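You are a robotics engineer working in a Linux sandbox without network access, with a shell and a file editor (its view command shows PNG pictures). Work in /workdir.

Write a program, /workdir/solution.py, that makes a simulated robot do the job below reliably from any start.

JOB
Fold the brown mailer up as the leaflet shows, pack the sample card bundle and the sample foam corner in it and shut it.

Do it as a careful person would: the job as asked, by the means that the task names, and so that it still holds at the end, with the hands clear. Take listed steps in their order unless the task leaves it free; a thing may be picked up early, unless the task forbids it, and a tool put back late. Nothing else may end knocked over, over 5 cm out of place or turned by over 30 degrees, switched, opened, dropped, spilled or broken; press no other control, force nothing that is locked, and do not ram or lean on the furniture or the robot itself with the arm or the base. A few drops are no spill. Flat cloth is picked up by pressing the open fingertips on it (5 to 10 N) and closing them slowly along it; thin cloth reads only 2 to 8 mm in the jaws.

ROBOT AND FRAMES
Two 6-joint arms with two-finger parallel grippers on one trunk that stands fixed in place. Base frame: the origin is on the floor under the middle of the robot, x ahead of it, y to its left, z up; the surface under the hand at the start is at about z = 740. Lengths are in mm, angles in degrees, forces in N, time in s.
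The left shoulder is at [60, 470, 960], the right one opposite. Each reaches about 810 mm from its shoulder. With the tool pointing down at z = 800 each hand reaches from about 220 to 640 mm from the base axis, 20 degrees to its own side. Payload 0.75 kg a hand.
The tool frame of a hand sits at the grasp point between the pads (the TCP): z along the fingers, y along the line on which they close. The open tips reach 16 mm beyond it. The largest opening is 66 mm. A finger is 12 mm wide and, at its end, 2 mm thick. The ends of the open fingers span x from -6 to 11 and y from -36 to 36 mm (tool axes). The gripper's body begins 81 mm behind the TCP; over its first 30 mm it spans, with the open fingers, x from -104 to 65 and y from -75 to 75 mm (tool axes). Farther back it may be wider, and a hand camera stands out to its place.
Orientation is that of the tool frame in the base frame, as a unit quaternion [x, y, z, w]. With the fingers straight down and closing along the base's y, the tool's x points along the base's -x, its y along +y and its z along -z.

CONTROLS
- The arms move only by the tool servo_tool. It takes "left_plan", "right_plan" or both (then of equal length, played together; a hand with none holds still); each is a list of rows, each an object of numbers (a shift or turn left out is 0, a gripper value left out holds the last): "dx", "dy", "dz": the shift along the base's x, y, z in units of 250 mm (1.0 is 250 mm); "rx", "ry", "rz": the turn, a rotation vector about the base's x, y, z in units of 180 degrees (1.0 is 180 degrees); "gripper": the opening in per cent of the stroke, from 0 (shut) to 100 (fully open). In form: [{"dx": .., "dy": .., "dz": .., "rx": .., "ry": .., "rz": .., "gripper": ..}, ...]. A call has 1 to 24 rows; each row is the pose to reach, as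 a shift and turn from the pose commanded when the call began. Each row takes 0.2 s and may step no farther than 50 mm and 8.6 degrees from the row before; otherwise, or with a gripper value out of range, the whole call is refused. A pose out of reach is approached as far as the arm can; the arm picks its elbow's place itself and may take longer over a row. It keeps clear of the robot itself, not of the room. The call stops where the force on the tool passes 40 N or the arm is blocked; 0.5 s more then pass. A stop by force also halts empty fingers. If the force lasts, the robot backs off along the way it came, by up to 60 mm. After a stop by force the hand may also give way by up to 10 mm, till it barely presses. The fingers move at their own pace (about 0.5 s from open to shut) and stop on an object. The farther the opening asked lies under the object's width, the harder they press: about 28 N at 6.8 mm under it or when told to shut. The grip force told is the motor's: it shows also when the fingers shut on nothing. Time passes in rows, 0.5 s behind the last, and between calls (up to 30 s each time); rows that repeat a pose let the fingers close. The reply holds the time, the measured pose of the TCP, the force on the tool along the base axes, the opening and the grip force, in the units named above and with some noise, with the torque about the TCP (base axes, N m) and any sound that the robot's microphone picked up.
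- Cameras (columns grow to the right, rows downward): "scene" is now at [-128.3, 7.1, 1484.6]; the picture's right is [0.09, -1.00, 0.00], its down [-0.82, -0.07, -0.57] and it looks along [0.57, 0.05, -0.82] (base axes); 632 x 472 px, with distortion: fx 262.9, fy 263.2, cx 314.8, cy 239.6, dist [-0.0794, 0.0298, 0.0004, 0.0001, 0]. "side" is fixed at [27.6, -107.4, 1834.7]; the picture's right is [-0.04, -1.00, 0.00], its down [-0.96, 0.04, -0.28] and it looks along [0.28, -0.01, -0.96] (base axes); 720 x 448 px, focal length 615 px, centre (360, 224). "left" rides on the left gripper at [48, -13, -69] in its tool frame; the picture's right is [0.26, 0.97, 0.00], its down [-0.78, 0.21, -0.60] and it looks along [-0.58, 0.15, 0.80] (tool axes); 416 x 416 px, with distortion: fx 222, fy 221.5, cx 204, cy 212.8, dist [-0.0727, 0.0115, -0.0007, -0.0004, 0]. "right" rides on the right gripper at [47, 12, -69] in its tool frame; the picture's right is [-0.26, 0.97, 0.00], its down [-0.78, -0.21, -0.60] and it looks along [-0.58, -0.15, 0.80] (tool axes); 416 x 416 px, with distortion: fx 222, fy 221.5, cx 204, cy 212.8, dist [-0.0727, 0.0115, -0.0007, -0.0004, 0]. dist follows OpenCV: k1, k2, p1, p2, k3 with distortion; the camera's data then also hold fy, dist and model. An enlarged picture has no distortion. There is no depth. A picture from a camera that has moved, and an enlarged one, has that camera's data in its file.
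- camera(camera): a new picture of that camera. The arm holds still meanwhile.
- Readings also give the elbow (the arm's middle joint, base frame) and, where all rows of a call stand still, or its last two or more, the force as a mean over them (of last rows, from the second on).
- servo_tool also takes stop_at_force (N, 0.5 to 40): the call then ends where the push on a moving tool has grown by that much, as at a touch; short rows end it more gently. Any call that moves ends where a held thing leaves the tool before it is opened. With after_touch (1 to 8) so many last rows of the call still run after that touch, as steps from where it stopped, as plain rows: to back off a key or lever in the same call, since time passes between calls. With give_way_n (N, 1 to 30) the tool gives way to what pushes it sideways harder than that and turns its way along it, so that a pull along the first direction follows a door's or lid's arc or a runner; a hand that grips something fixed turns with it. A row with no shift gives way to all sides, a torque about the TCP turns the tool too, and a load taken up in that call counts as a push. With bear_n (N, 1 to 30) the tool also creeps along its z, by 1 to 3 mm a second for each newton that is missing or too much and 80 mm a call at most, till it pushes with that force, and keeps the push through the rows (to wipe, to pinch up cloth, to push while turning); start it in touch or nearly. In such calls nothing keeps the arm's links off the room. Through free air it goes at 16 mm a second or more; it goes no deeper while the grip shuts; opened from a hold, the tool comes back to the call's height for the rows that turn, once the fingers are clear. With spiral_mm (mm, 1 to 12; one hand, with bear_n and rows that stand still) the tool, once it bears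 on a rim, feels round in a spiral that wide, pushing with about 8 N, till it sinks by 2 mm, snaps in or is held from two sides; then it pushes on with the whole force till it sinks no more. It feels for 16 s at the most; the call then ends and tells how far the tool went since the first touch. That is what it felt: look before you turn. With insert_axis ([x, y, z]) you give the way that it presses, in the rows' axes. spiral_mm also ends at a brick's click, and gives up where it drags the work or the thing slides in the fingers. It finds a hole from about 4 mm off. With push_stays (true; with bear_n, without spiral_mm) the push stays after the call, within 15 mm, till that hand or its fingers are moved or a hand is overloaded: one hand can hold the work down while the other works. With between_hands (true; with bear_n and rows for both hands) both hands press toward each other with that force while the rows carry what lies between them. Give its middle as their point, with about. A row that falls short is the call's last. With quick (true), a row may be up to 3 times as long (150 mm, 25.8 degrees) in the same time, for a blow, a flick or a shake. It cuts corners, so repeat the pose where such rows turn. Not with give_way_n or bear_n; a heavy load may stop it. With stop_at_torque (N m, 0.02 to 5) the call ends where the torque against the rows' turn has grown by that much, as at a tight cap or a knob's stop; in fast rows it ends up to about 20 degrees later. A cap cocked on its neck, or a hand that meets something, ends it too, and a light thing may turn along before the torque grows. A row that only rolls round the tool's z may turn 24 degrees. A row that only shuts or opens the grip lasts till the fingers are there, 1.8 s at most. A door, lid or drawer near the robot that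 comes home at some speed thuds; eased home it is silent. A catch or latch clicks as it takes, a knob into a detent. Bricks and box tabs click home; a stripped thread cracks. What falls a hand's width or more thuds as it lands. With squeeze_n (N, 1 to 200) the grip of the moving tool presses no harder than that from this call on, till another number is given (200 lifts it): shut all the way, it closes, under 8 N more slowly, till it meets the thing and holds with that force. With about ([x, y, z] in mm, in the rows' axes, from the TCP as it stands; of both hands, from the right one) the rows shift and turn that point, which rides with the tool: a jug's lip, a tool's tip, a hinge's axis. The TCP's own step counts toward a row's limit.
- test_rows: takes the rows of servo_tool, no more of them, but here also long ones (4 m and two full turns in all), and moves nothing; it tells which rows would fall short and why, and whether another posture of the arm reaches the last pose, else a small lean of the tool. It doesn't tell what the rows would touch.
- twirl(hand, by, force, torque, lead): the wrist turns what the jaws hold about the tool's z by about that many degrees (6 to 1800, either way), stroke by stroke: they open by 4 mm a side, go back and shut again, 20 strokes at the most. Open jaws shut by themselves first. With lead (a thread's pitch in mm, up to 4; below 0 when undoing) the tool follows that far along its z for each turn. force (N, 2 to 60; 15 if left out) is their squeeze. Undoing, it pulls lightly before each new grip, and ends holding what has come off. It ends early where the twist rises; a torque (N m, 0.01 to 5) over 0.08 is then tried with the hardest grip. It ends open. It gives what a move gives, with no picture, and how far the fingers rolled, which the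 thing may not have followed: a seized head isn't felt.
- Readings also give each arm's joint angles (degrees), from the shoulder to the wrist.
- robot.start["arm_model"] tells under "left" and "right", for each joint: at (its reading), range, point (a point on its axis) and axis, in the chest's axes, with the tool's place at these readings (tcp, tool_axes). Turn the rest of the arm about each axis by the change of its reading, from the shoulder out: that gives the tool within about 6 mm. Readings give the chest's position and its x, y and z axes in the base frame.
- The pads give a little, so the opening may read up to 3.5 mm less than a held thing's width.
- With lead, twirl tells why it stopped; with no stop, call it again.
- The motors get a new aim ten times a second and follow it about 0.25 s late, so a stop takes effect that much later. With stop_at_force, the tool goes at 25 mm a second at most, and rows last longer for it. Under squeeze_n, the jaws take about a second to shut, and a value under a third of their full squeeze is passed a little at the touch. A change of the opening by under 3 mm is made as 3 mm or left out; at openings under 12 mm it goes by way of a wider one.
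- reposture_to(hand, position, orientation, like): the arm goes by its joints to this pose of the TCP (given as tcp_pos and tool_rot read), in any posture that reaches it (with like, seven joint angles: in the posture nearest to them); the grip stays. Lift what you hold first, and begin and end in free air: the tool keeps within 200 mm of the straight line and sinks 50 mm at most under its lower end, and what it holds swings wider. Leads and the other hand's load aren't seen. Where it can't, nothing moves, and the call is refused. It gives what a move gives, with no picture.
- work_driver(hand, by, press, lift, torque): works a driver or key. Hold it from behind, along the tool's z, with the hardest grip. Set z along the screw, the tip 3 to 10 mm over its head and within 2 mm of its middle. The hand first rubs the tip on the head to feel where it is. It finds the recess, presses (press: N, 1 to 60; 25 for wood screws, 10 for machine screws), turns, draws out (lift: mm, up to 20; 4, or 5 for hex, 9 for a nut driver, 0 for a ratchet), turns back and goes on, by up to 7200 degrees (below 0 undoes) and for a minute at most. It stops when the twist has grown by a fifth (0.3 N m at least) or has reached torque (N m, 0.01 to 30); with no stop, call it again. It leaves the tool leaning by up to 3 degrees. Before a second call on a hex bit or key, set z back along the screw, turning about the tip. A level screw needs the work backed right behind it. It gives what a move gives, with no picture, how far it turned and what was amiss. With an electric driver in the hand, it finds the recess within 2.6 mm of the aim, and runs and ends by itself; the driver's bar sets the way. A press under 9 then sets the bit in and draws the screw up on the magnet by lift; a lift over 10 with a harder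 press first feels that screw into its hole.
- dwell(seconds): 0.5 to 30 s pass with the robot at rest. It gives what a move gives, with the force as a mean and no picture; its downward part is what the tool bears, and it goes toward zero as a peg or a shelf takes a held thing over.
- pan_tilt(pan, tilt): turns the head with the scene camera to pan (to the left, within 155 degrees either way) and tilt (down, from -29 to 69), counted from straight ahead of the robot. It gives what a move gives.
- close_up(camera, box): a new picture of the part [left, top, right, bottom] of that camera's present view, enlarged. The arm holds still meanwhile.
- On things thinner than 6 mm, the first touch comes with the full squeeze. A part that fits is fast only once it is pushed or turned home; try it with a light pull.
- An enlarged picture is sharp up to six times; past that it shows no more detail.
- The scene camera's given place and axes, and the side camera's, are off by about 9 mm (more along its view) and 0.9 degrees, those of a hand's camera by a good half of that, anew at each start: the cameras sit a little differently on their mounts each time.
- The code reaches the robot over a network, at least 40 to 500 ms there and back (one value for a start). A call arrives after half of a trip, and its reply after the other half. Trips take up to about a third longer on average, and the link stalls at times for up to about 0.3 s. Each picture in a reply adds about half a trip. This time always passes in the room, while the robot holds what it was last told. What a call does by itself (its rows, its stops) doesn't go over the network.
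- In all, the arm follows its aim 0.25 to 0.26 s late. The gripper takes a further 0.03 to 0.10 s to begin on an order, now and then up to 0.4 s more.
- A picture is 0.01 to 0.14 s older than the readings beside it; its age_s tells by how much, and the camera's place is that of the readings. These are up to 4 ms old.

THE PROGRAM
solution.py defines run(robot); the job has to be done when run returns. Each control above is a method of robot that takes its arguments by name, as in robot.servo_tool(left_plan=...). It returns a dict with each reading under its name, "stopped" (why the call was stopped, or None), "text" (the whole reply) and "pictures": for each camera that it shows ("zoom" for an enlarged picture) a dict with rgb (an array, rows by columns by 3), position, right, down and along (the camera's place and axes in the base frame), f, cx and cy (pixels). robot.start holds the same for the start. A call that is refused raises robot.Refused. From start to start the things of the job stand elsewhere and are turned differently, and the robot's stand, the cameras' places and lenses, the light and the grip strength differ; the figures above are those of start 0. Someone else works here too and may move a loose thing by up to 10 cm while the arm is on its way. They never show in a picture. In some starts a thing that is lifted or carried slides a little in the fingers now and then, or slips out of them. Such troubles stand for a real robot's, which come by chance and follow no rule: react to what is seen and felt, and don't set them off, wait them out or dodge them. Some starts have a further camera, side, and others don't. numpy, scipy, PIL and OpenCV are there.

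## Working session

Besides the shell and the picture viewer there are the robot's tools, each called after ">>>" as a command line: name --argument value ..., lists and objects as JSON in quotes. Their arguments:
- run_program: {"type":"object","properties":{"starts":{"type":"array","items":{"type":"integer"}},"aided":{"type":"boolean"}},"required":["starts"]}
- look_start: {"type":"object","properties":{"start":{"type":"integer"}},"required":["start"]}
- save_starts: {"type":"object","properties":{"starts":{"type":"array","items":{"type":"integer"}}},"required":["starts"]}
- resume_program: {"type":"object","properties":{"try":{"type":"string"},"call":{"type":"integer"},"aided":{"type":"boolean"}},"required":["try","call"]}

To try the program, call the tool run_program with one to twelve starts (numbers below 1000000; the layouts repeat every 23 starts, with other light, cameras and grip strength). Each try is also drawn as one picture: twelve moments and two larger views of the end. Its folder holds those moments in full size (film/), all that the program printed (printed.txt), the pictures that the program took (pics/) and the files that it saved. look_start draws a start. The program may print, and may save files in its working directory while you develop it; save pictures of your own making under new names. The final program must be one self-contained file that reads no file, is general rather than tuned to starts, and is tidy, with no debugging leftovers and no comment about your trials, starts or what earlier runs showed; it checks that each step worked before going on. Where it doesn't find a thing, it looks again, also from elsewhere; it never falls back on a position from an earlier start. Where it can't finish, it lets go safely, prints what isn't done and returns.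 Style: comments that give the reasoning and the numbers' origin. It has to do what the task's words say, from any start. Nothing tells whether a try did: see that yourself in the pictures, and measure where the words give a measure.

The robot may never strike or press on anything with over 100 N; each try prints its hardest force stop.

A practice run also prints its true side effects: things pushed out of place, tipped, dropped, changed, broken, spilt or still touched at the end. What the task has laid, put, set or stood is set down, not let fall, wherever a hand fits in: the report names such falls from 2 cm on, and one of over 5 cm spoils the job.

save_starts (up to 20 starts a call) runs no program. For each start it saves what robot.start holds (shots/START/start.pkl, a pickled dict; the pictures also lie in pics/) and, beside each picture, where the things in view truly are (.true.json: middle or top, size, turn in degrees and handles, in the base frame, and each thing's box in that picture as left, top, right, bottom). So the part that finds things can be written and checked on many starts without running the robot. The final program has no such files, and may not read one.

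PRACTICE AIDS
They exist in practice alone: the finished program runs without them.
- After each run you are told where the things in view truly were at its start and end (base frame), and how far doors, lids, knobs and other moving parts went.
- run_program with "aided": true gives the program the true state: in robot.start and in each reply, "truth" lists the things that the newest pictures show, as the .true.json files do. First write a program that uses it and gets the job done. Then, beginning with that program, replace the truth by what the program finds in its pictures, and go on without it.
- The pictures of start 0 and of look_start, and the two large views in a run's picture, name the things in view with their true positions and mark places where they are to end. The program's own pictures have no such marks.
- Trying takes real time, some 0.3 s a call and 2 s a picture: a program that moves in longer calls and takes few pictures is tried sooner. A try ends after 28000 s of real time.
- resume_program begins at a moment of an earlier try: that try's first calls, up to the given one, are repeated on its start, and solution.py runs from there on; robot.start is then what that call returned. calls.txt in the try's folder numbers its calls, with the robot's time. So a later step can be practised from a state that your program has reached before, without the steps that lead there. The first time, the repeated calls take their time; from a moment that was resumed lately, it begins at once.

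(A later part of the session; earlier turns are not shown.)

View /workdir/v/ends_127.png

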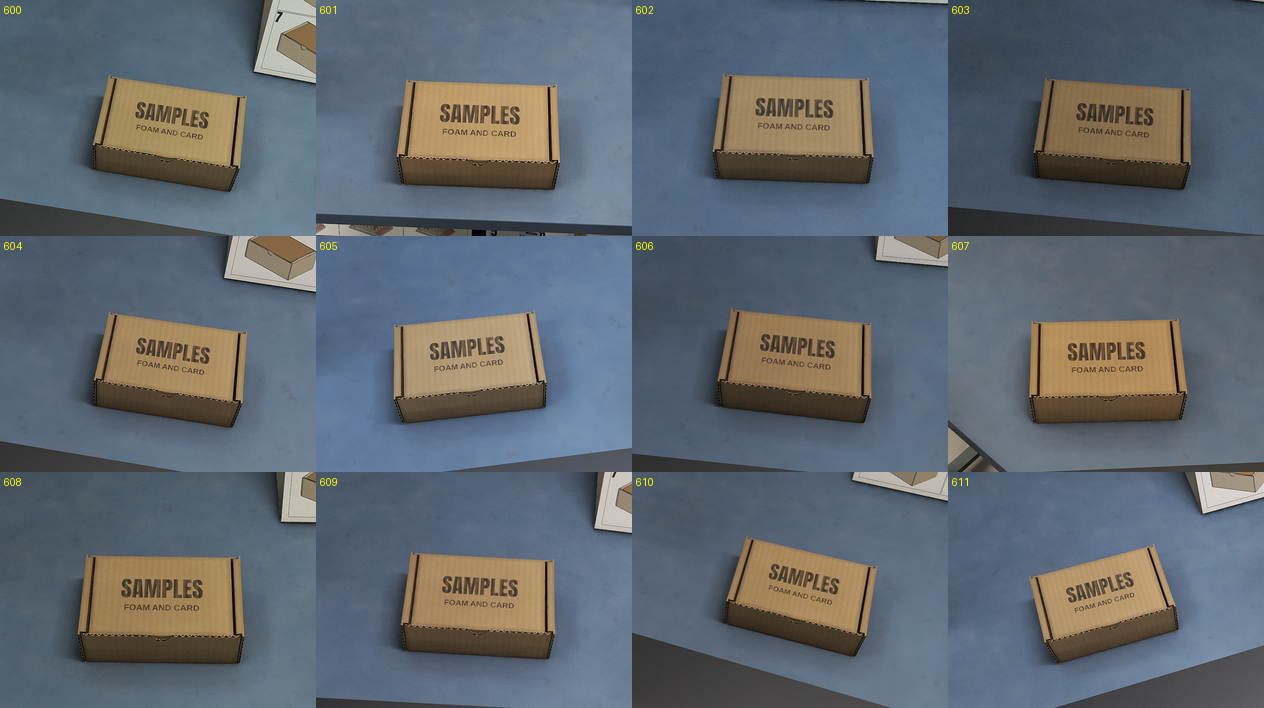

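>>> run_program --starts '[612,613,614,615,616,617,618,619,620,621,622,731417]'

```text
start 612: the program ran to its end; ended at 2142 s after 967 calls; force stops 6, the hardest at 42 N; side effects: none; picture: runs/128_start612/film.png
truly, at the start (base frame, mm): brown mailer middle [353.0, -128.0, 741.0], turned -121.0 degrees; sample card bundle middle [412.0, 150.0, 748.0], turned -54.0 degrees; brown mailer inside top [356.0, -130.0, 743.0], turned -121.0 degrees; sample foam corner middle [412.0, -426.0, 748.0], turned 9.0 degrees; brown mailer right back ear middle [368.0, -271.0, 741.0], turned to 0.0 degrees (shut 90.0, open 0.0); brown mailer right lid wing middle [449.0, -308.0, 741.0], turned to 0.0 degrees (shut 90.0, open 0.0); brown mailer right wall top middle [271.0, -265.0, 741.0], turned to 0.0 degrees (shut 90.0, open 0.0); brown mailer right inner wall middle [253.0, -294.0, 741.0], turned to 0.0 degrees (shut 90.0, open 0.0); brown mailer right outer wall middle [289.0, -235.0, 741.0], turned to -0.0 degrees (shut 90.0, open 0.0); brown mailer back wall middle [429.0, -173.0, 741.0], turned to -0.0 degrees (shut 90.0, open 0.0); brown mailer lid middle [503.0, -217.0, 741.0], turned to -0.0 degrees (shut 90.0, open 0.0); brown mailer left front ear middle [337.0, 15.0, 741.0], turned to -0.0 degrees (shut 90.0, open 0.0); brown mailer right front ear middle [219.0, -182.0, 741.0], turned to -0.0 degrees (shut 90.0, open 0.0); brown mailer tuck flap middle [574.0, -260.0, 741.0], turned to -0.0 degrees (shut 90.0, open 0.0); brown mailer front wall middle [278.0, -83.0, 741.0], turned to 0.0 degrees (shut 90.0, open 0.0); brown mailer left outer wall middle [417.0, -20.0, 741.0], turned to -0.0 degrees (shut 90.0, open 0.0)
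truly, at the end (base frame, mm): brown mailer middle [348.0, 6.0, 741.0], turned -92.0 degrees; sample card bundle middle [349.0, 40.0, 751.0], turned -94.0 degrees; brown mailer inside top [352.0, 6.0, 743.0], turned -92.0 degrees; brown mailer left wall top middle [351.0, 96.0, 804.0], turned to 93.9 degrees (shut 90.0, open 0.0); brown mailer left front ear middle [319.0, 97.0, 772.0], turned to 89.5 degrees (shut 90.0, open 0.0); brown mailer left outer wall middle [351.0, 99.0, 773.0], turned to 89.6 degrees (shut 90.0, open 0.0); brown mailer right wall top middle [345.0, -84.0, 804.0], turned to 94.1 degrees (shut 90.0, open 0.0); brown mailer left inner wall middle [351.0, 92.0, 773.0], turned to 85.5 degrees (shut 90.0, open 0.0); brown mailer left back ear middle [382.0, 95.0, 771.0], turned to 89.5 degrees (shut 90.0, open 0.0); brown mailer left lid wing middle [351.0, 83.0, 780.0], turned to 103.2 degrees (shut 90.0, open 0.0); brown mailer right outer wall middle [345.0, -88.0, 773.0], turned to 89.6 degrees (shut 90.0, open 0.0); brown mailer right front ear middle [313.0, -83.0, 772.0], turned to 89.5 degrees (shut 90.0, open 0.0); brown mailer right inner wall middle [345.0, -80.0, 773.0], turned to 85.2 degrees (shut 90.0, open 0.0); brown mailer right back ear middle [376.0, -85.0, 771.0], turned to 89.5 degrees (shut 90.0, open 0.0); brown mailer right lid wing middle [346.0, -74.0, 779.0], turned to 95.1 degrees (shut 90.0, open 0.0); brown mailer lid middle [348.0, 6.0, 802.0], turned to 91.5 degrees (shut 90.0, open 0.0)
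truly, parts that move: brown mailer right back ear turns from 90 (shut) to 0 (open) degrees: 0 at the start, -3 to 156.4 on the way, 89.5 at the end; brown mailer right lid wing turns from 90 (shut) to 0 (open) degrees: 0 at the start, -0.7 to 172 on the way, 95.1 at the end; brown mailer right wall top turns from 90 (shut) to 0 (open) degrees: 0 at the start, -0.3 to 95 on the way, 94.1 at the end; brown mailer right inner wall turns from 90 (shut) to 0 (open) degrees: 0 at the start, 0 to 111.1 on the way, 85.2 at the end; brown mailer right outer wall turns from 90 (shut) to 0 (open) degrees: -0 at the start, -0 to 92.1 on the way, 89.6 at the end; brown mailer back wall turns from 90 (shut) to 0 (open) degrees: -0 at the start, -0.5 to 120.6 on the way, 90.9 at the end; brown mailer lid turns from 90 (shut) to 0 (open) degrees: -0 at the start, -11.3 to 91.5 on the way, 91.5 at the end; brown mailer left front ear turns from 90 (shut) to 0 (open) degrees: -0 at the start, -67.6 to 164 on the way, 89.5 at the end
The mailer is folded, packed and shut.

start 613: the program ran to its end; ended at 1478 s after 762 calls; force stops 2, the hardest at 42 N; side effects: none; picture: runs/128_start613/film.png
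truly, at the start (base frame, mm): brown mailer middle [328.0, -53.0, 741.0], turned -111.0 degrees; sample card bundle middle [323.0, 226.0, 748.0], turned -2.0 degrees; brown mailer inside top [332.0, -55.0, 743.0], turned -111.0 degrees; sample foam corner middle [343.0, -340.0, 748.0], turned 90.0 degrees; brown mailer right outer wall middle [283.0, -170.0, 741.0], turned to -0.0 degrees (shut 90.0, open 0.0); brown mailer right wall top middle [270.0, -202.0, 741.0], turned to 0.0 degrees (shut 90.0, open 0.0); brown mailer right back ear middle [367.0, -192.0, 741.0], turned to 0.0 degrees (shut 90.0, open 0.0); brown mailer right inner wall middle [258.0, -234.0, 741.0], turned to 0.0 degrees (shut 90.0, open 0.0); brown mailer left front ear middle [289.0, 85.0, 741.0], turned to -0.0 degrees (shut 90.0, open 0.0); brown mailer right front ear middle [206.0, -129.0, 741.0], turned to -0.0 degrees (shut 90.0, open 0.0); brown mailer front wall middle [246.0, -21.0, 741.0], turned to 0.0 degrees (shut 90.0, open 0.0); brown mailer left outer wall middle [373.0, 63.0, 741.0], turned to -0.0 degrees (shut 90.0, open 0.0); brown mailer left wall top middle [386.0, 96.0, 741.0], turned to 0.0 degrees (shut 90.0, open 0.0); brown mailer back wall middle [410.0, -85.0, 741.0], turned to -0.0 degrees (shut 90.0, open 0.0); brown mailer right lid wing middle [453.0, -215.0, 741.0], turned to 0.0 degrees (shut 90.0, open 0.0); brown mailer left inner wall middle [398.0, 128.0, 741.0], turned to 0.0 degrees (shut 90.0, open 0.0)
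truly, at the end (base frame, mm): brown mailer middle [359.0, 10.0, 741.0], turned -88.0 degrees; sample card bundle middle [359.0, 48.0, 751.0], turned -92.0 degrees; brown mailer inside top [363.0, 10.0, 743.0], turned -88.0 degrees; sample foam corner middle [368.0, -13.0, 751.0], turned 178.0 degrees; brown mailer left wall top middle [355.0, 100.0, 804.0], turned to 94.0 degrees (shut 90.0, open 0.0); brown mailer left outer wall middle [355.0, 103.0, 773.0], turned to 89.6 degrees (shut 90.0, open 0.0); brown mailer right wall top middle [362.0, -80.0, 804.0], turned to 94.1 degrees (shut 90.0, open 0.0); brown mailer left front ear middle [323.0, 99.0, 772.0], turned to 89.5 degrees (shut 90.0, open 0.0); brown mailer left inner wall middle [355.0, 96.0, 773.0], turned to 85.4 degrees (shut 90.0, open 0.0); brown mailer left back ear middle [386.0, 101.0, 771.0], turned to 89.5 degrees (shut 90.0, open 0.0); brown mailer right front ear middle [330.0, -81.0, 772.0], turned to 89.5 degrees (shut 90.0, open 0.0); brown mailer left lid wing middle [356.0, 87.0, 780.0], turned to 103.3 degrees (shut 90.0, open 0.0); brown mailer right outer wall middle [362.0, -84.0, 773.0], turned to 89.6 degrees (shut 90.0, open 0.0); brown mailer right inner wall middle [362.0, -76.0, 773.0], turned to 85.2 degrees (shut 90.0, open 0.0); brown mailer right lid wing middle [363.0, -70.0, 779.0], turned to 94.0 degrees (shut 90.0, open 0.0); brown mailer right back ear middle [393.0, -79.0, 771.0], turned to 89.5 degrees (shut 90.0, open 0.0)
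truly, parts that move: brown mailer right outer wall turns from 90 (shut) to 0 (open) degrees: -0 at the start, -1 to 90.5 on the way, 89.6 at the end; brown mailer right wall top turns from 90 (shut) to 0 (open) degrees: 0 at the start, -1 to 95 on the way, 94.1 at the end; brown mailer right back ear turns from 90 (shut) to 0 (open) degrees: 0 at the start, -3.7 to 156.3 on the way, 89.5 at the end; brown mailer right inner wall turns from 90 (shut) to 0 (open) degrees: 0 at the start, 0 to 128.2 on the way, 85.2 at the end; brown mailer left front ear turns from 90 (shut) to 0 (open) degrees: -0 at the start, -63.1 to 171.3 on the way, 89.5 at the end; brown mailer right front ear turns from 90 (shut) to 0 (open) degrees: -0 at the start, -63.1 to 168.4 on the way, 89.5 at the end; brown mailer front wall turns from 90 (shut) to 0 (open) degrees: 0 at the start, -0.2 to 157.7 on the way, 89.3 at the end; brown mailer left outer wall turns from 90 (shut) to 0 (open) degrees: -0 at the start, -0.4 to 90.5 on the way, 89.6 at the end
The mailer is folded, packed and shut.

start 614: the program ran to its end; ended at 1431 s after 717 calls; force stops 1, the hardest at 40 N; side effects: none; picture: runs/128_start614/film.png
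truly, at the start (base frame, mm): brown mailer middle [325.0, -21.0, 741.0], turned -80.0 degrees; sample card bundle middle [371.0, 244.0, 748.0], turned -79.0 degrees; brown mailer inside top [329.0, -20.0, 743.0], turned -80.0 degrees; sample foam corner middle [410.0, -340.0, 748.0], turned -62.0 degrees; brown mailer right outer wall middle [348.0, -144.0, 741.0], turned to -0.0 degrees (shut 90.0, open 0.0); brown mailer right wall top middle [354.0, -178.0, 741.0], turned to 0.0 degrees (shut 90.0, open 0.0); brown mailer right front ear middle [261.0, -150.0, 741.0], turned to -0.0 degrees (shut 90.0, open 0.0); brown mailer right inner wall middle [360.0, -212.0, 741.0], turned to 0.0 degrees (shut 90.0, open 0.0); brown mailer left outer wall middle [303.0, 102.0, 741.0], turned to -0.0 degrees (shut 90.0, open 0.0); brown mailer left front ear middle [219.0, 76.0, 741.0], turned to -0.0 degrees (shut 90.0, open 0.0); brown mailer left wall top middle [296.0, 136.0, 741.0], turned to 0.0 degrees (shut 90.0, open 0.0); brown mailer left inner wall middle [290.0, 170.0, 741.0], turned to 0.0 degrees (shut 90.0, open 0.0); brown mailer right back ear middle [431.0, -119.0, 741.0], turned to 0.0 degrees (shut 90.0, open 0.0); brown mailer front wall middle [239.0, -37.0, 741.0], turned to 0.0 degrees (shut 90.0, open 0.0); brown mailer left back ear middle [390.0, 108.0, 741.0], turned to 0.0 degrees (shut 90.0, open 0.0); brown mailer back wall middle [412.0, -5.0, 741.0], turned to -0.0 degrees (shut 90.0, open 0.0)
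truly, at the end (base frame, mm): brown mailer middle [342.0, 2.0, 741.0], turned -93.0 degrees; sample card bundle middle [345.0, 39.0, 751.0], turned -94.0 degrees; brown mailer inside top [346.0, 2.0, 743.0], turned -93.0 degrees; sample foam corner middle [334.0, -21.0, 751.0], turned -94.0 degrees; brown mailer left wall top middle [348.0, 92.0, 804.0], turned to 93.9 degrees (shut 90.0, open 0.0); brown mailer right wall top middle [337.0, -88.0, 804.0], turned to 94.2 degrees (shut 90.0, open 0.0); brown mailer left front ear middle [316.0, 94.0, 772.0], turned to 89.5 degrees (shut 90.0, open 0.0); brown mailer left outer wall middle [348.0, 96.0, 773.0], turned to 89.6 degrees (shut 90.0, open 0.0); brown mailer right outer wall middle [337.0, -91.0, 773.0], turned to 89.6 degrees (shut 90.0, open 0.0); brown mailer right front ear middle [305.0, -86.0, 772.0], turned to 89.5 degrees (shut 90.0, open 0.0); brown mailer left inner wall middle [347.0, 89.0, 773.0], turned to 85.5 degrees (shut 90.0, open 0.0); brown mailer right inner wall middle [337.0, -84.0, 773.0], turned to 85.1 degrees (shut 90.0, open 0.0); brown mailer right back ear middle [368.0, -89.0, 771.0], turned to 89.5 degrees (shut 90.0, open 0.0); brown mailer left back ear middle [378.0, 91.0, 771.0], turned to 89.5 degrees (shut 90.0, open 0.0); brown mailer right lid wing middle [339.0, -78.0, 779.0], turned to 94.6 degrees (shut 90.0, open 0.0); brown mailer left lid wing middle [348.0, 79.0, 780.0], turned to 103.3 degrees (shut 90.0, open 0.0)
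truly, parts that move: brown mailer right outer wall turns from 90 (shut) to 0 (open) degrees: -0 at the start, -0 to 90.6 on the way, 89.6 at the end; brown mailer right wall top turns from 90 (shut) to 0 (open) degrees: 0 at the start, -0.3 to 95 on the way, 94.2 at the end; brown mailer right front ear turns from 90 (shut) to 0 (open) degrees: -0 at the start, -57 to 168.5 on the way, 89.5 at the end; brown mailer right inner wall turns from 90 (shut) to 0 (open) degrees: 0 at the start, 0 to 126.4 on the way, 85.1 at the end; brown mailer left outer wall turns from 90 (shut) to 0 (open) degrees: -0 at the start, -0 to 90.5 on the way, 89.6 at the end; brown mailer left front ear turns from 90 (shut) to 0 (open) degrees: -0 at the start, -57 to 172 on the way, 89.5 at the end; brown mailer left wall top turns from 90 (shut) to 0 (open) degrees: 0 at the start, -0.6 to 95 on the way, 93.9 at the end; brown mailer left inner wall turns from 90 (shut) to 0 (open) degrees: 0 at the start, 0 to 134.9 on the way, 85.5 at the end
The mailer is folded, packed and shut.

start 615: the program ran to its end; ended at 1454 s after 661 calls; force stops 1, the hardest at 40 N; side effects: none; picture: runs/128_start615/film.png
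truly, at the start (base frame, mm): brown mailer middle [248.0, 89.0, 741.0], turned -111.0 degrees; sample card bundle middle [371.0, 436.0, 748.0], turned 152.0 degrees; brown mailer inside top [252.0, 88.0, 743.0], turned -111.0 degrees; sample foam corner middle [351.0, -303.0, 748.0], turned -146.0 degrees; brown mailer left inner wall middle [316.0, 271.0, 741.0], turned to 0.0 degrees (shut 90.0, open 0.0); brown mailer right back ear middle [288.0, -49.0, 741.0], turned to 0.0 degrees (shut 90.0, open 0.0); brown mailer right outer wall middle [204.0, -28.0, 741.0], turned to -0.0 degrees (shut 90.0, open 0.0); brown mailer left wall top middle [304.0, 239.0, 741.0], turned to 0.0 degrees (shut 90.0, open 0.0); brown mailer right wall top middle [192.0, -61.0, 741.0], turned to 0.0 degrees (shut 90.0, open 0.0); brown mailer right lid wing middle [374.0, -71.0, 741.0], turned to 0.0 degrees (shut 90.0, open 0.0); brown mailer right inner wall middle [180.0, -93.0, 741.0], turned to 0.0 degrees (shut 90.0, open 0.0); brown mailer back wall middle [330.0, 58.0, 741.0], turned to -0.0 degrees (shut 90.0, open 0.0); brown mailer left outer wall middle [292.0, 206.0, 741.0], turned to -0.0 degrees (shut 90.0, open 0.0); brown mailer left back ear middle [369.0, 166.0, 741.0], turned to 0.0 degrees (shut 90.0, open 0.0); brown mailer lid middle [411.0, 28.0, 741.0], turned to -0.0 degrees (shut 90.0, open 0.0); brown mailer left lid wing middle [448.0, 126.0, 741.0], turned to 0.0 degrees (shut 90.0, open 0.0)
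truly, at the end (base frame, mm): brown mailer middle [349.0, 10.0, 741.0], turned -89.0 degrees; sample card bundle middle [349.0, 46.0, 751.0], turned 88.0 degrees; brown mailer inside top [353.0, 10.0, 743.0], turned -89.0 degrees; sample foam corner middle [343.0, -17.0, 751.0], turned -89.0 degrees; brown mailer left wall top middle [348.0, 100.0, 804.0], turned to 94.1 degrees (shut 90.0, open 0.0); brown mailer left outer wall middle [348.0, 103.0, 773.0], turned to 89.6 degrees (shut 90.0, open 0.0); brown mailer left front ear middle [316.0, 99.0, 772.0], turned to 89.5 degrees (shut 90.0, open 0.0); brown mailer right wall top middle [349.0, -81.0, 804.0], turned to 94.3 degrees (shut 90.0, open 0.0); brown mailer left inner wall middle [348.0, 96.0, 773.0], turned to 85.3 degrees (shut 90.0, open 0.0); brown mailer left back ear middle [379.0, 100.0, 771.0], turned to 89.5 degrees (shut 90.0, open 0.0); brown mailer left lid wing middle [349.0, 86.0, 780.0], turned to 103.2 degrees (shut 90.0, open 0.0); brown mailer right outer wall middle [349.0, -84.0, 773.0], turned to 89.6 degrees (shut 90.0, open 0.0); mailer leaflet middle [608.0, -227.0, 873.0], turned -95.0 degrees; brown mailer right inner wall middle [349.0, -77.0, 773.0], turned to 85.0 degrees (shut 90.0, open 0.0); brown mailer right lid wing middle [350.0, -71.0, 779.0], turned to 94.4 degrees (shut 90.0, open 0.0); brown mailer right back ear middle [380.0, -80.0, 771.0], turned to 89.5 degrees (shut 90.0, open 0.0)
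truly, parts that move: brown mailer left inner wall turns from 90 (shut) to 0 (open) degrees: 0 at the start, 0 to 134.7 on the way, 85.3 at the end; brown mailer right back ear turns from 90 (shut) to 0 (open) degrees: 0 at the start, -2.8 to 157.7 on the way, 89.5 at the end; brown mailer right outer wall turns from 90 (shut) to 0 (open) degrees: -0 at the start, -0 to 90.6 on the way, 89.6 at the end; brown mailer left wall top turns from 90 (shut) to 0 (open) degrees: 0 at the start, -1 to 95.1 on the way, 94.1 at the end; brown mailer right wall top turns from 90 (shut) to 0 (open) degrees: 0 at the start, -0.4 to 95.1 on the way, 94.3 at the end; brown mailer right lid wing turns from 90 (shut) to 0 (open) degrees: 0 at the start, -4.7 to 172 on the way, 94.4 at the end; brown mailer right inner wall turns from 90 (shut) to 0 (open) degrees: 0 at the start, 0 to 126.3 on the way, 85 at the end; brown mailer back wall turns from 90 (shut) to 0 (open) degrees: -0 at the start, -0.3 to 124.4 on the way, 89.5 at the end
The mailer is folded, packed and shut.

start 616: the program ran to its end; ended at 1480 s after 738 calls; force stops 0; side effects: none; picture: runs/128_start616/film.png
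truly, at the start (base frame, mm): brown mailer middle [326.0, -28.0, 741.0], turned -123.0 degrees; sample card bundle middle [570.0, 274.0, 748.0], turned -39.0 degrees; brown mailer inside top [329.0, -30.0, 743.0], turned -123.0 degrees; sample foam corner middle [451.0, -327.0, 748.0], turned -56.0 degrees; brown mailer left front ear middle [317.0, 115.0, 741.0], turned to -0.0 degrees (shut 90.0, open 0.0); brown mailer left outer wall middle [395.0, 76.0, 741.0], turned to -0.0 degrees (shut 90.0, open 0.0); brown mailer left wall top middle [414.0, 105.0, 741.0], turned to 0.0 degrees (shut 90.0, open 0.0); brown mailer left inner wall middle [433.0, 134.0, 741.0], turned to 0.0 degrees (shut 90.0, open 0.0); brown mailer front wall middle [253.0, 20.0, 741.0], turned to 0.0 degrees (shut 90.0, open 0.0); brown mailer right outer wall middle [257.0, -132.0, 741.0], turned to -0.0 degrees (shut 90.0, open 0.0); brown mailer left back ear middle [462.0, 20.0, 741.0], turned to 0.0 degrees (shut 90.0, open 0.0); brown mailer right wall top middle [238.0, -162.0, 741.0], turned to 0.0 degrees (shut 90.0, open 0.0); brown mailer right front ear middle [190.0, -76.0, 741.0], turned to -0.0 degrees (shut 90.0, open 0.0); brown mailer right back ear middle [335.0, -172.0, 741.0], turned to 0.0 degrees (shut 90.0, open 0.0); brown mailer right inner wall middle [219.0, -190.0, 741.0], turned to 0.0 degrees (shut 90.0, open 0.0); brown mailer back wall middle [399.0, -77.0, 741.0], turned to -0.0 degrees (shut 90.0, open 0.0)
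truly, at the end (base frame, mm): brown mailer middle [346.0, 11.0, 741.0], turned -90.0 degrees; sample card bundle middle [349.0, 48.0, 751.0], turned -92.0 degrees; brown mailer inside top [350.0, 10.0, 743.0], turned -90.0 degrees; sample foam corner middle [339.0, -11.0, 751.0], turned -93.0 degrees; brown mailer left wall top middle [346.0, 101.0, 804.0], turned to 93.8 degrees (shut 90.0, open 0.0); brown mailer left outer wall middle [346.0, 104.0, 773.0], turned to 89.6 degrees (shut 90.0, open 0.0); brown mailer left front ear middle [315.0, 101.0, 772.0], turned to 89.5 degrees (shut 90.0, open 0.0); brown mailer right wall top middle [345.0, -80.0, 804.0], turned to 94.1 degrees (shut 90.0, open 0.0); brown mailer left inner wall middle [346.0, 97.0, 773.0], turned to 85.6 degrees (shut 90.0, open 0.0); brown mailer left back ear middle [377.0, 100.0, 771.0], turned to 89.5 degrees (shut 90.0, open 0.0); brown mailer left lid wing middle [347.0, 87.0, 780.0], turned to 103.2 degrees (shut 90.0, open 0.0); brown mailer right outer wall middle [345.0, -83.0, 773.0], turned to 89.6 degrees (shut 90.0, open 0.0); brown mailer right inner wall middle [345.0, -76.0, 773.0], turned to 85.2 degrees (shut 90.0, open 0.0); brown mailer right back ear middle [376.0, -80.0, 771.0], turned to 89.5 degrees (shut 90.0, open 0.0); brown mailer right lid wing middle [346.0, -70.0, 779.0], turned to 94.4 degrees (shut 90.0, open 0.0); mailer leaflet middle [702.0, -372.0, 873.0], turned -91.0 degrees
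truly, parts that move: brown mailer left front ear turns from 90 (shut) to 0 (open) degrees: -0 at the start, -70.2 to 167.2 on the way, 89.5 at the end; brown mailer left outer wall turns from 90 (shut) to 0 (open) degrees: -0 at the start, -0.1 to 90.5 on the way, 89.6 at the end; brown mailer left wall top turns from 90 (shut) to 0 (open) degrees: 0 at the start, -0.6 to 95 on the way, 93.8 at the end; brown mailer left inner wall turns from 90 (shut) to 0 (open) degrees: 0 at the start, 0 to 135.2 on the way, 85.6 at the end; brown mailer front wall turns from 90 (shut) to 0 (open) degrees: 0 at the start, -0.4 to 160 on the way, 89.4 at the end; brown mailer right outer wall turns from 90 (shut) to 0 (open) degrees: -0 at the start, -0 to 90.5 on the way, 89.6 at the end; brown mailer left back ear turns from 90 (shut) to 0 (open) degrees: 0 at the start, -3 to 154.9 on the way, 89.5 at the end; brown mailer right wall top turns from 90 (shut) to 0 (open) degrees: 0 at the start, -3.1 to 95.1 on the way, 94.1 at the end
The mailer is folded, packed and shut.

start 617: the program ran to its end; ended at 1719 s after 730 calls; force stops 0; side effects: none; picture: runs/128_start617/film.png
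truly, at the start (base frame, mm): brown mailer middle [312.0, -130.0, 741.0], turned -77.0 degrees; sample card bundle middle [450.0, 192.0, 748.0], turned -41.0 degrees; brown mailer inside top [316.0, -129.0, 743.0], turned -77.0 degrees; sample foam corner middle [393.0, -464.0, 748.0], turned -72.0 degrees; brown mailer left back ear middle [371.0, 1.0, 741.0], turned to 0.0 degrees (shut 90.0, open 0.0); brown mailer left wall top middle [276.0, 26.0, 741.0], turned to 0.0 degrees (shut 90.0, open 0.0); brown mailer left inner wall middle [269.0, 59.0, 741.0], turned to 0.0 degrees (shut 90.0, open 0.0); brown mailer left outer wall middle [284.0, -8.0, 741.0], turned to -0.0 degrees (shut 90.0, open 0.0); brown mailer left lid wing middle [459.0, 11.0, 741.0], turned to 0.0 degrees (shut 90.0, open 0.0); brown mailer right inner wall middle [355.0, -320.0, 741.0], turned to 0.0 degrees (shut 90.0, open 0.0); brown mailer right wall top middle [347.0, -286.0, 741.0], turned to 0.0 degrees (shut 90.0, open 0.0); brown mailer back wall middle [398.0, -111.0, 741.0], turned to -0.0 degrees (shut 90.0, open 0.0); brown mailer left front ear middle [202.0, -37.0, 741.0], turned to -0.0 degrees (shut 90.0, open 0.0); brown mailer right outer wall middle [339.0, -252.0, 741.0], turned to -0.0 degrees (shut 90.0, open 0.0); brown mailer lid middle [482.0, -92.0, 741.0], turned to -0.0 degrees (shut 90.0, open 0.0); brown mailer right front ear middle [253.0, -262.0, 741.0], turned to -0.0 degrees (shut 90.0, open 0.0)
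truly, at the end (base frame, mm): brown mailer middle [337.0, 18.0, 741.0], turned -89.0 degrees; sample card bundle middle [338.0, 55.0, 751.0], turned -90.0 degrees; brown mailer inside top [341.0, 18.0, 743.0], turned -89.0 degrees; sample foam corner middle [343.0, -10.0, 751.0], turned 172.0 degrees; brown mailer left wall top middle [335.0, 108.0, 804.0], turned to 93.8 degrees (shut 90.0, open 0.0); brown mailer left outer wall middle [335.0, 111.0, 773.0], turned to 89.6 degrees (shut 90.0, open 0.0); brown mailer left front ear middle [303.0, 107.0, 772.0], turned to 89.5 degrees (shut 90.0, open 0.0); brown mailer left inner wall middle [335.0, 104.0, 773.0], turned to 85.5 degrees (shut 90.0, open 0.0); brown mailer left back ear middle [366.0, 108.0, 771.0], turned to 89.5 degrees (shut 90.0, open 0.0); brown mailer left lid wing middle [336.0, 94.0, 780.0], turned to 103.2 degrees (shut 90.0, open 0.0); brown mailer right wall top middle [339.0, -72.0, 804.0], turned to 93.5 degrees (shut 90.0, open 0.0); brown mailer right outer wall middle [339.0, -76.0, 773.0], turned to 89.6 degrees (shut 90.0, open 0.0); brown mailer right front ear middle [307.0, -73.0, 772.0], turned to 89.5 degrees (shut 90.0, open 0.0); mailer leaflet middle [669.0, -423.0, 873.0], turned -94.0 degrees; brown mailer right inner wall middle [339.0, -69.0, 773.0], turned to 85.8 degrees (shut 90.0, open 0.0); brown mailer right back ear middle [369.0, -72.0, 771.0], turned to 89.5 degrees (shut 90.0, open 0.0)
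truly, parts that move: brown mailer left back ear turns from 90 (shut) to 0 (open) degrees: 0 at the start, -1.4 to 156.5 on the way, 89.5 at the end; brown mailer left wall top turns from 90 (shut) to 0 (open) degrees: 0 at the start, -0.7 to 95 on the way, 93.8 at the end; brown mailer left inner wall turns from 90 (shut) to 0 (open) degrees: 0 at the start, -0.6 to 130.5 on the way, 85.5 at the end; brown mailer left outer wall turns from 90 (shut) to 0 (open) degrees: -0 at the start, -0 to 90.5 on the way, 89.6 at the end; brown mailer left lid wing turns from 90 (shut) to 0 (open) degrees: 0 at the start, -14.3 to 172 on the way, 103.2 at the end; brown mailer right inner wall turns from 90 (shut) to 0 (open) degrees: 0 at the start, 0 to 129 on the way, 85.8 at the end; brown mailer right wall top turns from 90 (shut) to 0 (open) degrees: 0 at the start, -0.8 to 95.1 on the way, 93.5 at the end; brown mailer back wall turns from 90 (shut) to 0 (open) degrees: -0 at the start, -0.1 to 121.3 on the way, 89.7 at the end
The mailer is folded, packed and shut.

start 618: the program ran to its end; ended at 1326 s after 730 calls; force stops 1, the hardest at 40 N; side effects: none; picture: runs/128_start618/film.png
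truly, at the start (base frame, mm): brown mailer middle [302.0, 71.0, 741.0], turned -92.0 degrees; sample card bundle middle [419.0, 401.0, 748.0], turned -49.0 degrees; brown mailer inside top [306.0, 71.0, 743.0], turned -92.0 degrees; sample foam corner middle [455.0, -176.0, 748.0], turned 13.0 degrees; brown mailer right wall top middle [297.0, -88.0, 741.0], turned to 0.0 degrees (shut 90.0, open 0.0); brown mailer right outer wall middle [298.0, -54.0, 741.0], turned to -0.0 degrees (shut 90.0, open 0.0); brown mailer right inner wall middle [296.0, -123.0, 741.0], turned to 0.0 degrees (shut 90.0, open 0.0); brown mailer left wall top middle [307.0, 231.0, 741.0], turned to 0.0 degrees (shut 90.0, open 0.0); brown mailer left outer wall middle [306.0, 196.0, 741.0], turned to -0.0 degrees (shut 90.0, open 0.0); brown mailer left back ear middle [392.0, 184.0, 741.0], turned to 0.0 degrees (shut 90.0, open 0.0); brown mailer right front ear middle [212.0, -41.0, 741.0], turned to -0.0 degrees (shut 90.0, open 0.0); brown mailer left inner wall middle [308.0, 265.0, 741.0], turned to 0.0 degrees (shut 90.0, open 0.0); brown mailer right back ear middle [385.0, -46.0, 741.0], turned to 0.0 degrees (shut 90.0, open 0.0); brown mailer left lid wing middle [480.0, 171.0, 741.0], turned to 0.0 degrees (shut 90.0, open 0.0); brown mailer left front ear middle [219.0, 189.0, 741.0], turned to -0.0 degrees (shut 90.0, open 0.0); brown mailer back wall middle [390.0, 69.0, 741.0], turned to -0.0 degrees (shut 90.0, open 0.0)
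truly, at the end (base frame, mm): brown mailer middle [354.0, 8.0, 741.0], turned -89.0 degrees; sample card bundle middle [354.0, 45.0, 751.0], turned -91.0 degrees; brown mailer inside top [358.0, 8.0, 743.0], turned -89.0 degrees; sample foam corner middle [345.0, -15.0, 751.0], turned -91.0 degrees; brown mailer left wall top middle [352.0, 98.0, 804.0], turned to 94.1 degrees (shut 90.0, open 0.0); brown mailer right wall top middle [356.0, -83.0, 804.0], turned to 93.9 degrees (shut 90.0, open 0.0); brown mailer left outer wall middle [352.0, 101.0, 773.0], turned to 89.6 degrees (shut 90.0, open 0.0); brown mailer left front ear middle [321.0, 97.0, 772.0], turned to 89.5 degrees (shut 90.0, open 0.0); brown mailer right outer wall middle [356.0, -86.0, 773.0], turned to 89.6 degrees (shut 90.0, open 0.0); brown mailer right front ear middle [324.0, -83.0, 772.0], turned to 89.5 degrees (shut 90.0, open 0.0); brown mailer left inner wall middle [352.0, 94.0, 773.0], turned to 85.2 degrees (shut 90.0, open 0.0); brown mailer left back ear middle [383.0, 98.0, 771.0], turned to 89.5 degrees (shut 90.0, open 0.0); brown mailer left lid wing middle [354.0, 84.0, 780.0], turned to 103.3 degrees (shut 90.0, open 0.0); brown mailer right inner wall middle [356.0, -79.0, 773.0], turned to 85.5 degrees (shut 90.0, open 0.0); brown mailer right lid wing middle [356.0, -73.0, 779.0], turned to 93.3 degrees (shut 90.0, open 0.0); brown mailer right back ear middle [386.0, -82.0, 771.0], turned to 89.5 degrees (shut 90.0, open 0.0)
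truly, parts that move: brown mailer right wall top turns from 90 (shut) to 0 (open) degrees: 0 at the start, -2.2 to 95 on the way, 93.9 at the end; brown mailer right outer wall turns from 90 (shut) to 0 (open) degrees: -0 at the start, -0 to 90.5 on the way, 89.6 at the end; brown mailer right inner wall turns from 90 (shut) to 0 (open) degrees: 0 at the start, -0.3 to 130.1 on the way, 85.5 at the end; brown mailer left wall top turns from 90 (shut) to 0 (open) degrees: 0 at the start, -0.7 to 95 on the way, 94.1 at the end; brown mailer left outer wall turns from 90 (shut) to 0 (open) degrees: -0 at the start, -0.2 to 90.5 on the way, 89.6 at the end; brown mailer left back ear turns from 90 (shut) to 0 (open) degrees: 0 at the start, -1.3 to 151.9 on the way, 89.5 at the end; brown mailer right front ear turns from 90 (shut) to 0 (open) degrees: -0 at the start, -61.2 to 169 on the way, 89.5 at the end; brown mailer left inner wall turns from 90 (shut) to 0 (open) degrees: 0 at the start, 0 to 133.8 on the way, 85.2 at the end
The mailer is folded, packed and shut.

start 619: the program ran to its end; ended at 1322 s after 739 calls; force stops 2, the hardest at 42 N; side effects: none; picture: runs/128_start619/film.png
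truly, at the start (base frame, mm): brown mailer middle [279.0, -58.0, 741.0], turned -113.0 degrees; sample card bundle middle [534.0, 138.0, 748.0], turned -76.0 degrees; brown mailer inside top [282.0, -60.0, 743.0], turned -113.0 degrees; sample foam corner middle [305.0, -322.0, 748.0], turned -94.0 degrees; mailer leaflet middle [667.0, -366.0, 873.0], turned -88.0 degrees; brown mailer right lid wing middle [398.0, -224.0, 741.0], turned to 0.0 degrees (shut 90.0, open 0.0); brown mailer right back ear middle [313.0, -198.0, 741.0], turned to 0.0 degrees (shut 90.0, open 0.0); brown mailer tuck flap middle [515.0, -159.0, 741.0], turned to -0.0 degrees (shut 90.0, open 0.0); brown mailer lid middle [439.0, -127.0, 741.0], turned to -0.0 degrees (shut 90.0, open 0.0); brown mailer right inner wall middle [203.0, -237.0, 741.0], turned to 0.0 degrees (shut 90.0, open 0.0); brown mailer right wall top middle [216.0, -206.0, 741.0], turned to 0.0 degrees (shut 90.0, open 0.0); brown mailer right outer wall middle [230.0, -173.0, 741.0], turned to -0.0 degrees (shut 90.0, open 0.0); brown mailer back wall middle [360.0, -93.0, 741.0], turned to -0.0 degrees (shut 90.0, open 0.0)
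truly, at the end (base frame, mm): brown mailer middle [352.0, 6.0, 741.0], turned -89.0 degrees; sample card bundle middle [352.0, 41.0, 751.0], turned -91.0 degrees; brown mailer inside top [356.0, 6.0, 743.0], turned -89.0 degrees; sample foam corner middle [347.0, -20.0, 751.0], turned -91.0 degrees; brown mailer left wall top middle [350.0, 96.0, 804.0], turned to 93.7 degrees (shut 90.0, open 0.0); brown mailer right wall top middle [354.0, -84.0, 804.0], turned to 94.2 degrees (shut 90.0, open 0.0); brown mailer left outer wall middle [350.0, 100.0, 773.0], turned to 89.6 degrees (shut 90.0, open 0.0); brown mailer left front ear middle [318.0, 96.0, 772.0], turned to 89.5 degrees (shut 90.0, open 0.0); brown mailer right outer wall middle [354.0, -87.0, 773.0], turned to 89.6 degrees (shut 90.0, open 0.0); brown mailer left inner wall middle [350.0, 93.0, 773.0], turned to 85.6 degrees (shut 90.0, open 0.0); brown mailer right inner wall middle [354.0, -80.0, 773.0], turned to 85.2 degrees (shut 90.0, open 0.0); brown mailer left back ear middle [381.0, 97.0, 771.0], turned to 89.5 degrees (shut 90.0, open 0.0); brown mailer right lid wing middle [354.0, -74.0, 779.0], turned to 93.2 degrees (shut 90.0, open 0.0); brown mailer left lid wing middle [351.0, 83.0, 780.0], turned to 103.2 degrees (shut 90.0, open 0.0); brown mailer right back ear middle [384.0, -83.0, 771.0], turned to 89.5 degrees (shut 90.0, open 0.0); mailer leaflet middle [667.0, -366.0, 873.0], turned -88.0 degrees
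truly, parts that move: brown mailer right lid wing turns from 90 (shut) to 0 (open) degrees: 0 at the start, -3.9 to 172 on the way, 93.2 at the end; brown mailer right back ear turns from 90 (shut) to 0 (open) degrees: 0 at the start, -4.5 to 154.9 on the way, 89.5 at the end; brown mailer tuck flap turns from 90 (shut) to 0 (open) degrees: -0 at the start, -0 to 120.6 on the way, 88.2 at the end; brown mailer lid turns from 90 (shut) to 0 (open) degrees: -0 at the start, -14.1 to 91.4 on the way, 91.3 at the end; brown mailer right inner wall turns from 90 (shut) to 0 (open) degrees: 0 at the start, 0 to 130.9 on the way, 85.2 at the end; brown mailer right wall top turns from 90 (shut) to 0 (open) degrees: 0 at the start, -1.5 to 95.1 on the way, 94.2 at the end; brown mailer right outer wall turns from 90 (shut) to 0 (open) degrees: -0 at the start, -0 to 90.5 on the way, 89.6 at the end; brown mailer back wall turns from 90 (shut) to 0 (open) degrees: -0 at the start, -0.1 to 124.7 on the way, 91 at the end
The mailer is folded, packed and shut.

start 620: the program ran to its end; ended at 1500 s after 718 calls; force stops 0; side effects: none; picture: runs/128_start620/film.png
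truly, at the start (base frame, mm): brown mailer middle [274.0, -75.0, 741.0], turned -64.0 degrees; sample card bundle middle [377.0, 243.0, 748.0], turned 7.0 degrees; brown mailer inside top [277.0, -73.0, 743.0], turned -64.0 degrees; sample foam corner middle [283.0, -391.0, 748.0], turned -101.0 degrees; brown mailer right inner wall middle [358.0, -250.0, 741.0], turned to 0.0 degrees (shut 90.0, open 0.0); brown mailer right wall top middle [343.0, -219.0, 741.0], turned to 0.0 degrees (shut 90.0, open 0.0); brown mailer right outer wall middle [328.0, -187.0, 741.0], turned to -0.0 degrees (shut 90.0, open 0.0); mailer leaflet middle [601.0, -377.0, 873.0], turned -88.0 degrees; brown mailer right back ear middle [402.0, -140.0, 741.0], turned to 0.0 degrees (shut 90.0, open 0.0); brown mailer right front ear middle [246.0, -216.0, 741.0], turned to -0.0 degrees (shut 90.0, open 0.0); brown mailer left back ear middle [302.0, 66.0, 741.0], turned to 0.0 degrees (shut 90.0, open 0.0); brown mailer left lid wing middle [385.0, 96.0, 741.0], turned to 0.0 degrees (shut 90.0, open 0.0); brown mailer right lid wing middle [477.0, -93.0, 741.0], turned to 0.0 degrees (shut 90.0, open 0.0); brown mailer back wall middle [353.0, -36.0, 741.0], turned to -0.0 degrees (shut 90.0, open 0.0); brown mailer lid middle [431.0, 1.0, 741.0], turned to -0.0 degrees (shut 90.0, open 0.0); brown mailer left outer wall middle [219.0, 38.0, 741.0], turned to -0.0 degrees (shut 90.0, open 0.0)
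truly, at the end (base frame, mm): brown mailer middle [348.0, 0.0, 741.0], turned -93.0 degrees; sample card bundle middle [353.0, 38.0, 751.0], turned -97.0 degrees; brown mailer inside top [352.0, 0.0, 743.0], turned -93.0 degrees; sample foam corner middle [340.0, -22.0, 751.0], turned -97.0 degrees; mailer leaflet middle [601.0, -377.0, 873.0], turned -88.0 degrees; brown mailer left wall top middle [353.0, 90.0, 804.0], turned to 94.0 degrees (shut 90.0, open 0.0); brown mailer right wall top middle [343.0, -90.0, 804.0], turned to 94.1 degrees (shut 90.0, open 0.0); brown mailer left front ear middle [321.0, 92.0, 772.0], turned to 89.5 degrees (shut 90.0, open 0.0); brown mailer left outer wall middle [353.0, 93.0, 773.0], turned to 89.6 degrees (shut 90.0, open 0.0); brown mailer right outer wall middle [343.0, -93.0, 773.0], turned to 89.6 degrees (shut 90.0, open 0.0); brown mailer right front ear middle [311.0, -88.0, 772.0], turned to 89.5 degrees (shut 90.0, open 0.0); brown mailer left inner wall middle [352.0, 86.0, 773.0], turned to 85.4 degrees (shut 90.0, open 0.0); brown mailer right inner wall middle [343.0, -86.0, 773.0], turned to 85.3 degrees (shut 90.0, open 0.0); brown mailer right back ear middle [374.0, -92.0, 771.0], turned to 89.5 degrees (shut 90.0, open 0.0); brown mailer left back ear middle [383.0, 88.0, 771.0], turned to 89.5 degrees (shut 90.0, open 0.0); brown mailer right lid wing middle [345.0, -80.0, 779.0], turned to 94.5 degrees (shut 90.0, open 0.0)
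truly, parts that move: brown mailer right inner wall turns from 90 (shut) to 0 (open) degrees: 0 at the start, 0 to 130 on the way, 85.3 at the end; brown mailer right wall top turns from 90 (shut) to 0 (open) degrees: 0 at the start, -0.7 to 95 on the way, 94.1 at the end; brown mailer right outer wall turns from 90 (shut) to 0 (open) degrees: -0 at the start, -0 to 90.5 on the way, 89.6 at the end; brown mailer right back ear turns from 90 (shut) to 0 (open) degrees: 0 at the start, -3 to 156.2 on the way, 89.5 at the end; brown mailer right front ear turns from 90 (shut) to 0 (open) degrees: -0 at the start, -47 to 168.2 on the way, 89.5 at the end; brown mailer left back ear turns from 90 (shut) to 0 (open) degrees: 0 at the start, -2.7 to 156.2 on the way, 89.5 at the end; brown mailer left lid wing turns from 90 (shut) to 0 (open) degrees: 0 at the start, -14.5 to 172 on the way, 103.2 at the end; brown mailer right lid wing turns from 90 (shut) to 0 (open) degrees: 0 at the start, -3 to 172 on the way, 94.5 at the end
The mailer is folded, packed and shut.

start 621: the program ran to its end; ended at 1495 s after 712 calls; force stops 0; side effects: none; picture: runs/128_start621/film.png
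truly, at the start (base frame, mm): brown mailer middle [289.0, -76.0, 741.0], turned -112.0 degrees; sample card bundle middle [326.0, 258.0, 748.0], turned 141.0 degrees; brown mailer inside top [293.0, -77.0, 743.0], turned -112.0 degrees; sample foam corner middle [416.0, -374.0, 748.0], turned 79.0 degrees; brown mailer left wall top middle [348.0, 72.0, 741.0], turned to 0.0 degrees (shut 90.0, open 0.0); brown mailer left outer wall middle [335.0, 40.0, 741.0], turned to -0.0 degrees (shut 90.0, open 0.0); brown mailer left inner wall middle [361.0, 104.0, 741.0], turned to 0.0 degrees (shut 90.0, open 0.0); brown mailer left back ear middle [412.0, -2.0, 741.0], turned to 0.0 degrees (shut 90.0, open 0.0); brown mailer left front ear middle [251.0, 63.0, 741.0], turned to -0.0 degrees (shut 90.0, open 0.0); brown mailer back wall middle [371.0, -109.0, 741.0], turned to -0.0 degrees (shut 90.0, open 0.0); brown mailer front wall middle [207.0, -43.0, 741.0], turned to 0.0 degrees (shut 90.0, open 0.0); brown mailer left lid wing middle [490.0, -44.0, 741.0], turned to 0.0 degrees (shut 90.0, open 0.0); brown mailer right lid wing middle [412.0, -239.0, 741.0], turned to 0.0 degrees (shut 90.0, open 0.0); brown mailer right back ear middle [326.0, -215.0, 741.0], turned to 0.0 degrees (shut 90.0, open 0.0); brown mailer lid middle [451.0, -141.0, 741.0], turned to -0.0 degrees (shut 90.0, open 0.0); mailer leaflet middle [656.0, -430.0, 873.0], turned -90.0 degrees
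truly, at the end (base frame, mm): brown mailer middle [356.0, 10.0, 741.0], turned -90.0 degrees; sample card bundle middle [356.0, 46.0, 751.0], turned -93.0 degrees; brown mailer inside top [360.0, 10.0, 743.0], turned -90.0 degrees; sample foam corner middle [366.0, -15.0, 751.0], turned 176.0 degrees; brown mailer left wall top middle [356.0, 100.0, 804.0], turned to 93.9 degrees (shut 90.0, open 0.0); brown mailer right wall top middle [355.0, -80.0, 804.0], turned to 94.0 degrees (shut 90.0, open 0.0); brown mailer left outer wall middle [356.0, 104.0, 773.0], turned to 89.6 degrees (shut 90.0, open 0.0); brown mailer left front ear middle [324.0, 100.0, 772.0], turned to 89.5 degrees (shut 90.0, open 0.0); brown mailer left inner wall middle [356.0, 96.0, 773.0], turned to 85.5 degrees (shut 90.0, open 0.0); brown mailer right outer wall middle [355.0, -84.0, 773.0], turned to 89.6 degrees (shut 90.0, open 0.0); mailer leaflet middle [656.0, -430.0, 873.0], turned -90.0 degrees; brown mailer left back ear middle [387.0, 100.0, 771.0], turned to 89.5 degrees (shut 90.0, open 0.0); brown mailer right front ear middle [324.0, -80.0, 772.0], turned to 89.5 degrees (shut 90.0, open 0.0); brown mailer left lid wing middle [357.0, 87.0, 780.0], turned to 103.2 degrees (shut 90.0, open 0.0); brown mailer right inner wall middle [355.0, -76.0, 773.0], turned to 85.3 degrees (shut 90.0, open 0.0); brown mailer right back ear middle [386.0, -80.0, 771.0], turned to 89.5 degrees (shut 90.0, open 0.0)
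truly, parts that move: brown mailer left wall top turns from 90 (shut) to 0 (open) degrees: 0 at the start, -0.9 to 95 on the way, 93.9 at the end; brown mailer left outer wall turns from 90 (shut) to 0 (open) degrees: -0 at the start, -0 to 90.5 on the way, 89.6 at the end; brown mailer left inner wall turns from 90 (shut) to 0 (open) degrees: 0 at the start, 0 to 133.7 on the way, 85.5 at the end; brown mailer left back ear turns from 90 (shut) to 0 (open) degrees: 0 at the start, -1.5 to 155.5 on the way, 89.5 at the end; brown mailer left front ear turns from 90 (shut) to 0 (open) degrees: -0 at the start, -46.9 to 167.6 on the way, 89.5 at the end; brown mailer back wall turns from 90 (shut) to 0 (open) degrees: -0 at the start, -0.3 to 123.1 on the way, 90.8 at the end; brown mailer front wall turns from 90 (shut) to 0 (open) degrees: 0 at the start, 0 to 153.2 on the way, 89.3 at the end; brown mailer left lid wing turns from 90 (shut) to 0 (open) degrees: 0 at the start, -14 to 172 on the way, 103.2 at the end
The mailer is folded, packed and shut.

start 622: the program ran to its end; ended at 1480 s after 705 calls; force stops 2, the hardest at 44 N; side effects: none; picture: runs/128_start622/film.png
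truly, at the start (base frame, mm): brown mailer middle [302.0, 64.0, 741.0], turned -97.0 degrees; sample card bundle middle [355.0, 382.0, 748.0], turned 32.0 degrees; brown mailer inside top [306.0, 63.0, 743.0], turned -97.0 degrees; sample foam corner middle [315.0, -273.0, 748.0], turned 108.0 degrees; brown mailer right back ear middle [375.0, -61.0, 741.0], turned to 0.0 degrees (shut 90.0, open 0.0); brown mailer right outer wall middle [288.0, -61.0, 741.0], turned to -0.0 degrees (shut 90.0, open 0.0); brown mailer right wall top middle [284.0, -95.0, 741.0], turned to 0.0 degrees (shut 90.0, open 0.0); brown mailer right inner wall middle [280.0, -129.0, 741.0], turned to 0.0 degrees (shut 90.0, open 0.0); brown mailer back wall middle [390.0, 54.0, 741.0], turned to -0.0 degrees (shut 90.0, open 0.0); brown mailer right lid wing middle [464.0, -61.0, 741.0], turned to 0.0 degrees (shut 90.0, open 0.0); brown mailer right front ear middle [203.0, -41.0, 741.0], turned to -0.0 degrees (shut 90.0, open 0.0); brown mailer lid middle [476.0, 44.0, 741.0], turned to -0.0 degrees (shut 90.0, open 0.0); brown mailer front wall middle [215.0, 73.0, 741.0], turned to 0.0 degrees (shut 90.0, open 0.0); brown mailer left inner wall middle [324.0, 256.0, 741.0], turned to 0.0 degrees (shut 90.0, open 0.0); brown mailer left wall top middle [320.0, 222.0, 741.0], turned to 0.0 degrees (shut 90.0, open 0.0); brown mailer left outer wall middle [316.0, 188.0, 741.0], turned to -0.0 degrees (shut 90.0, open 0.0)
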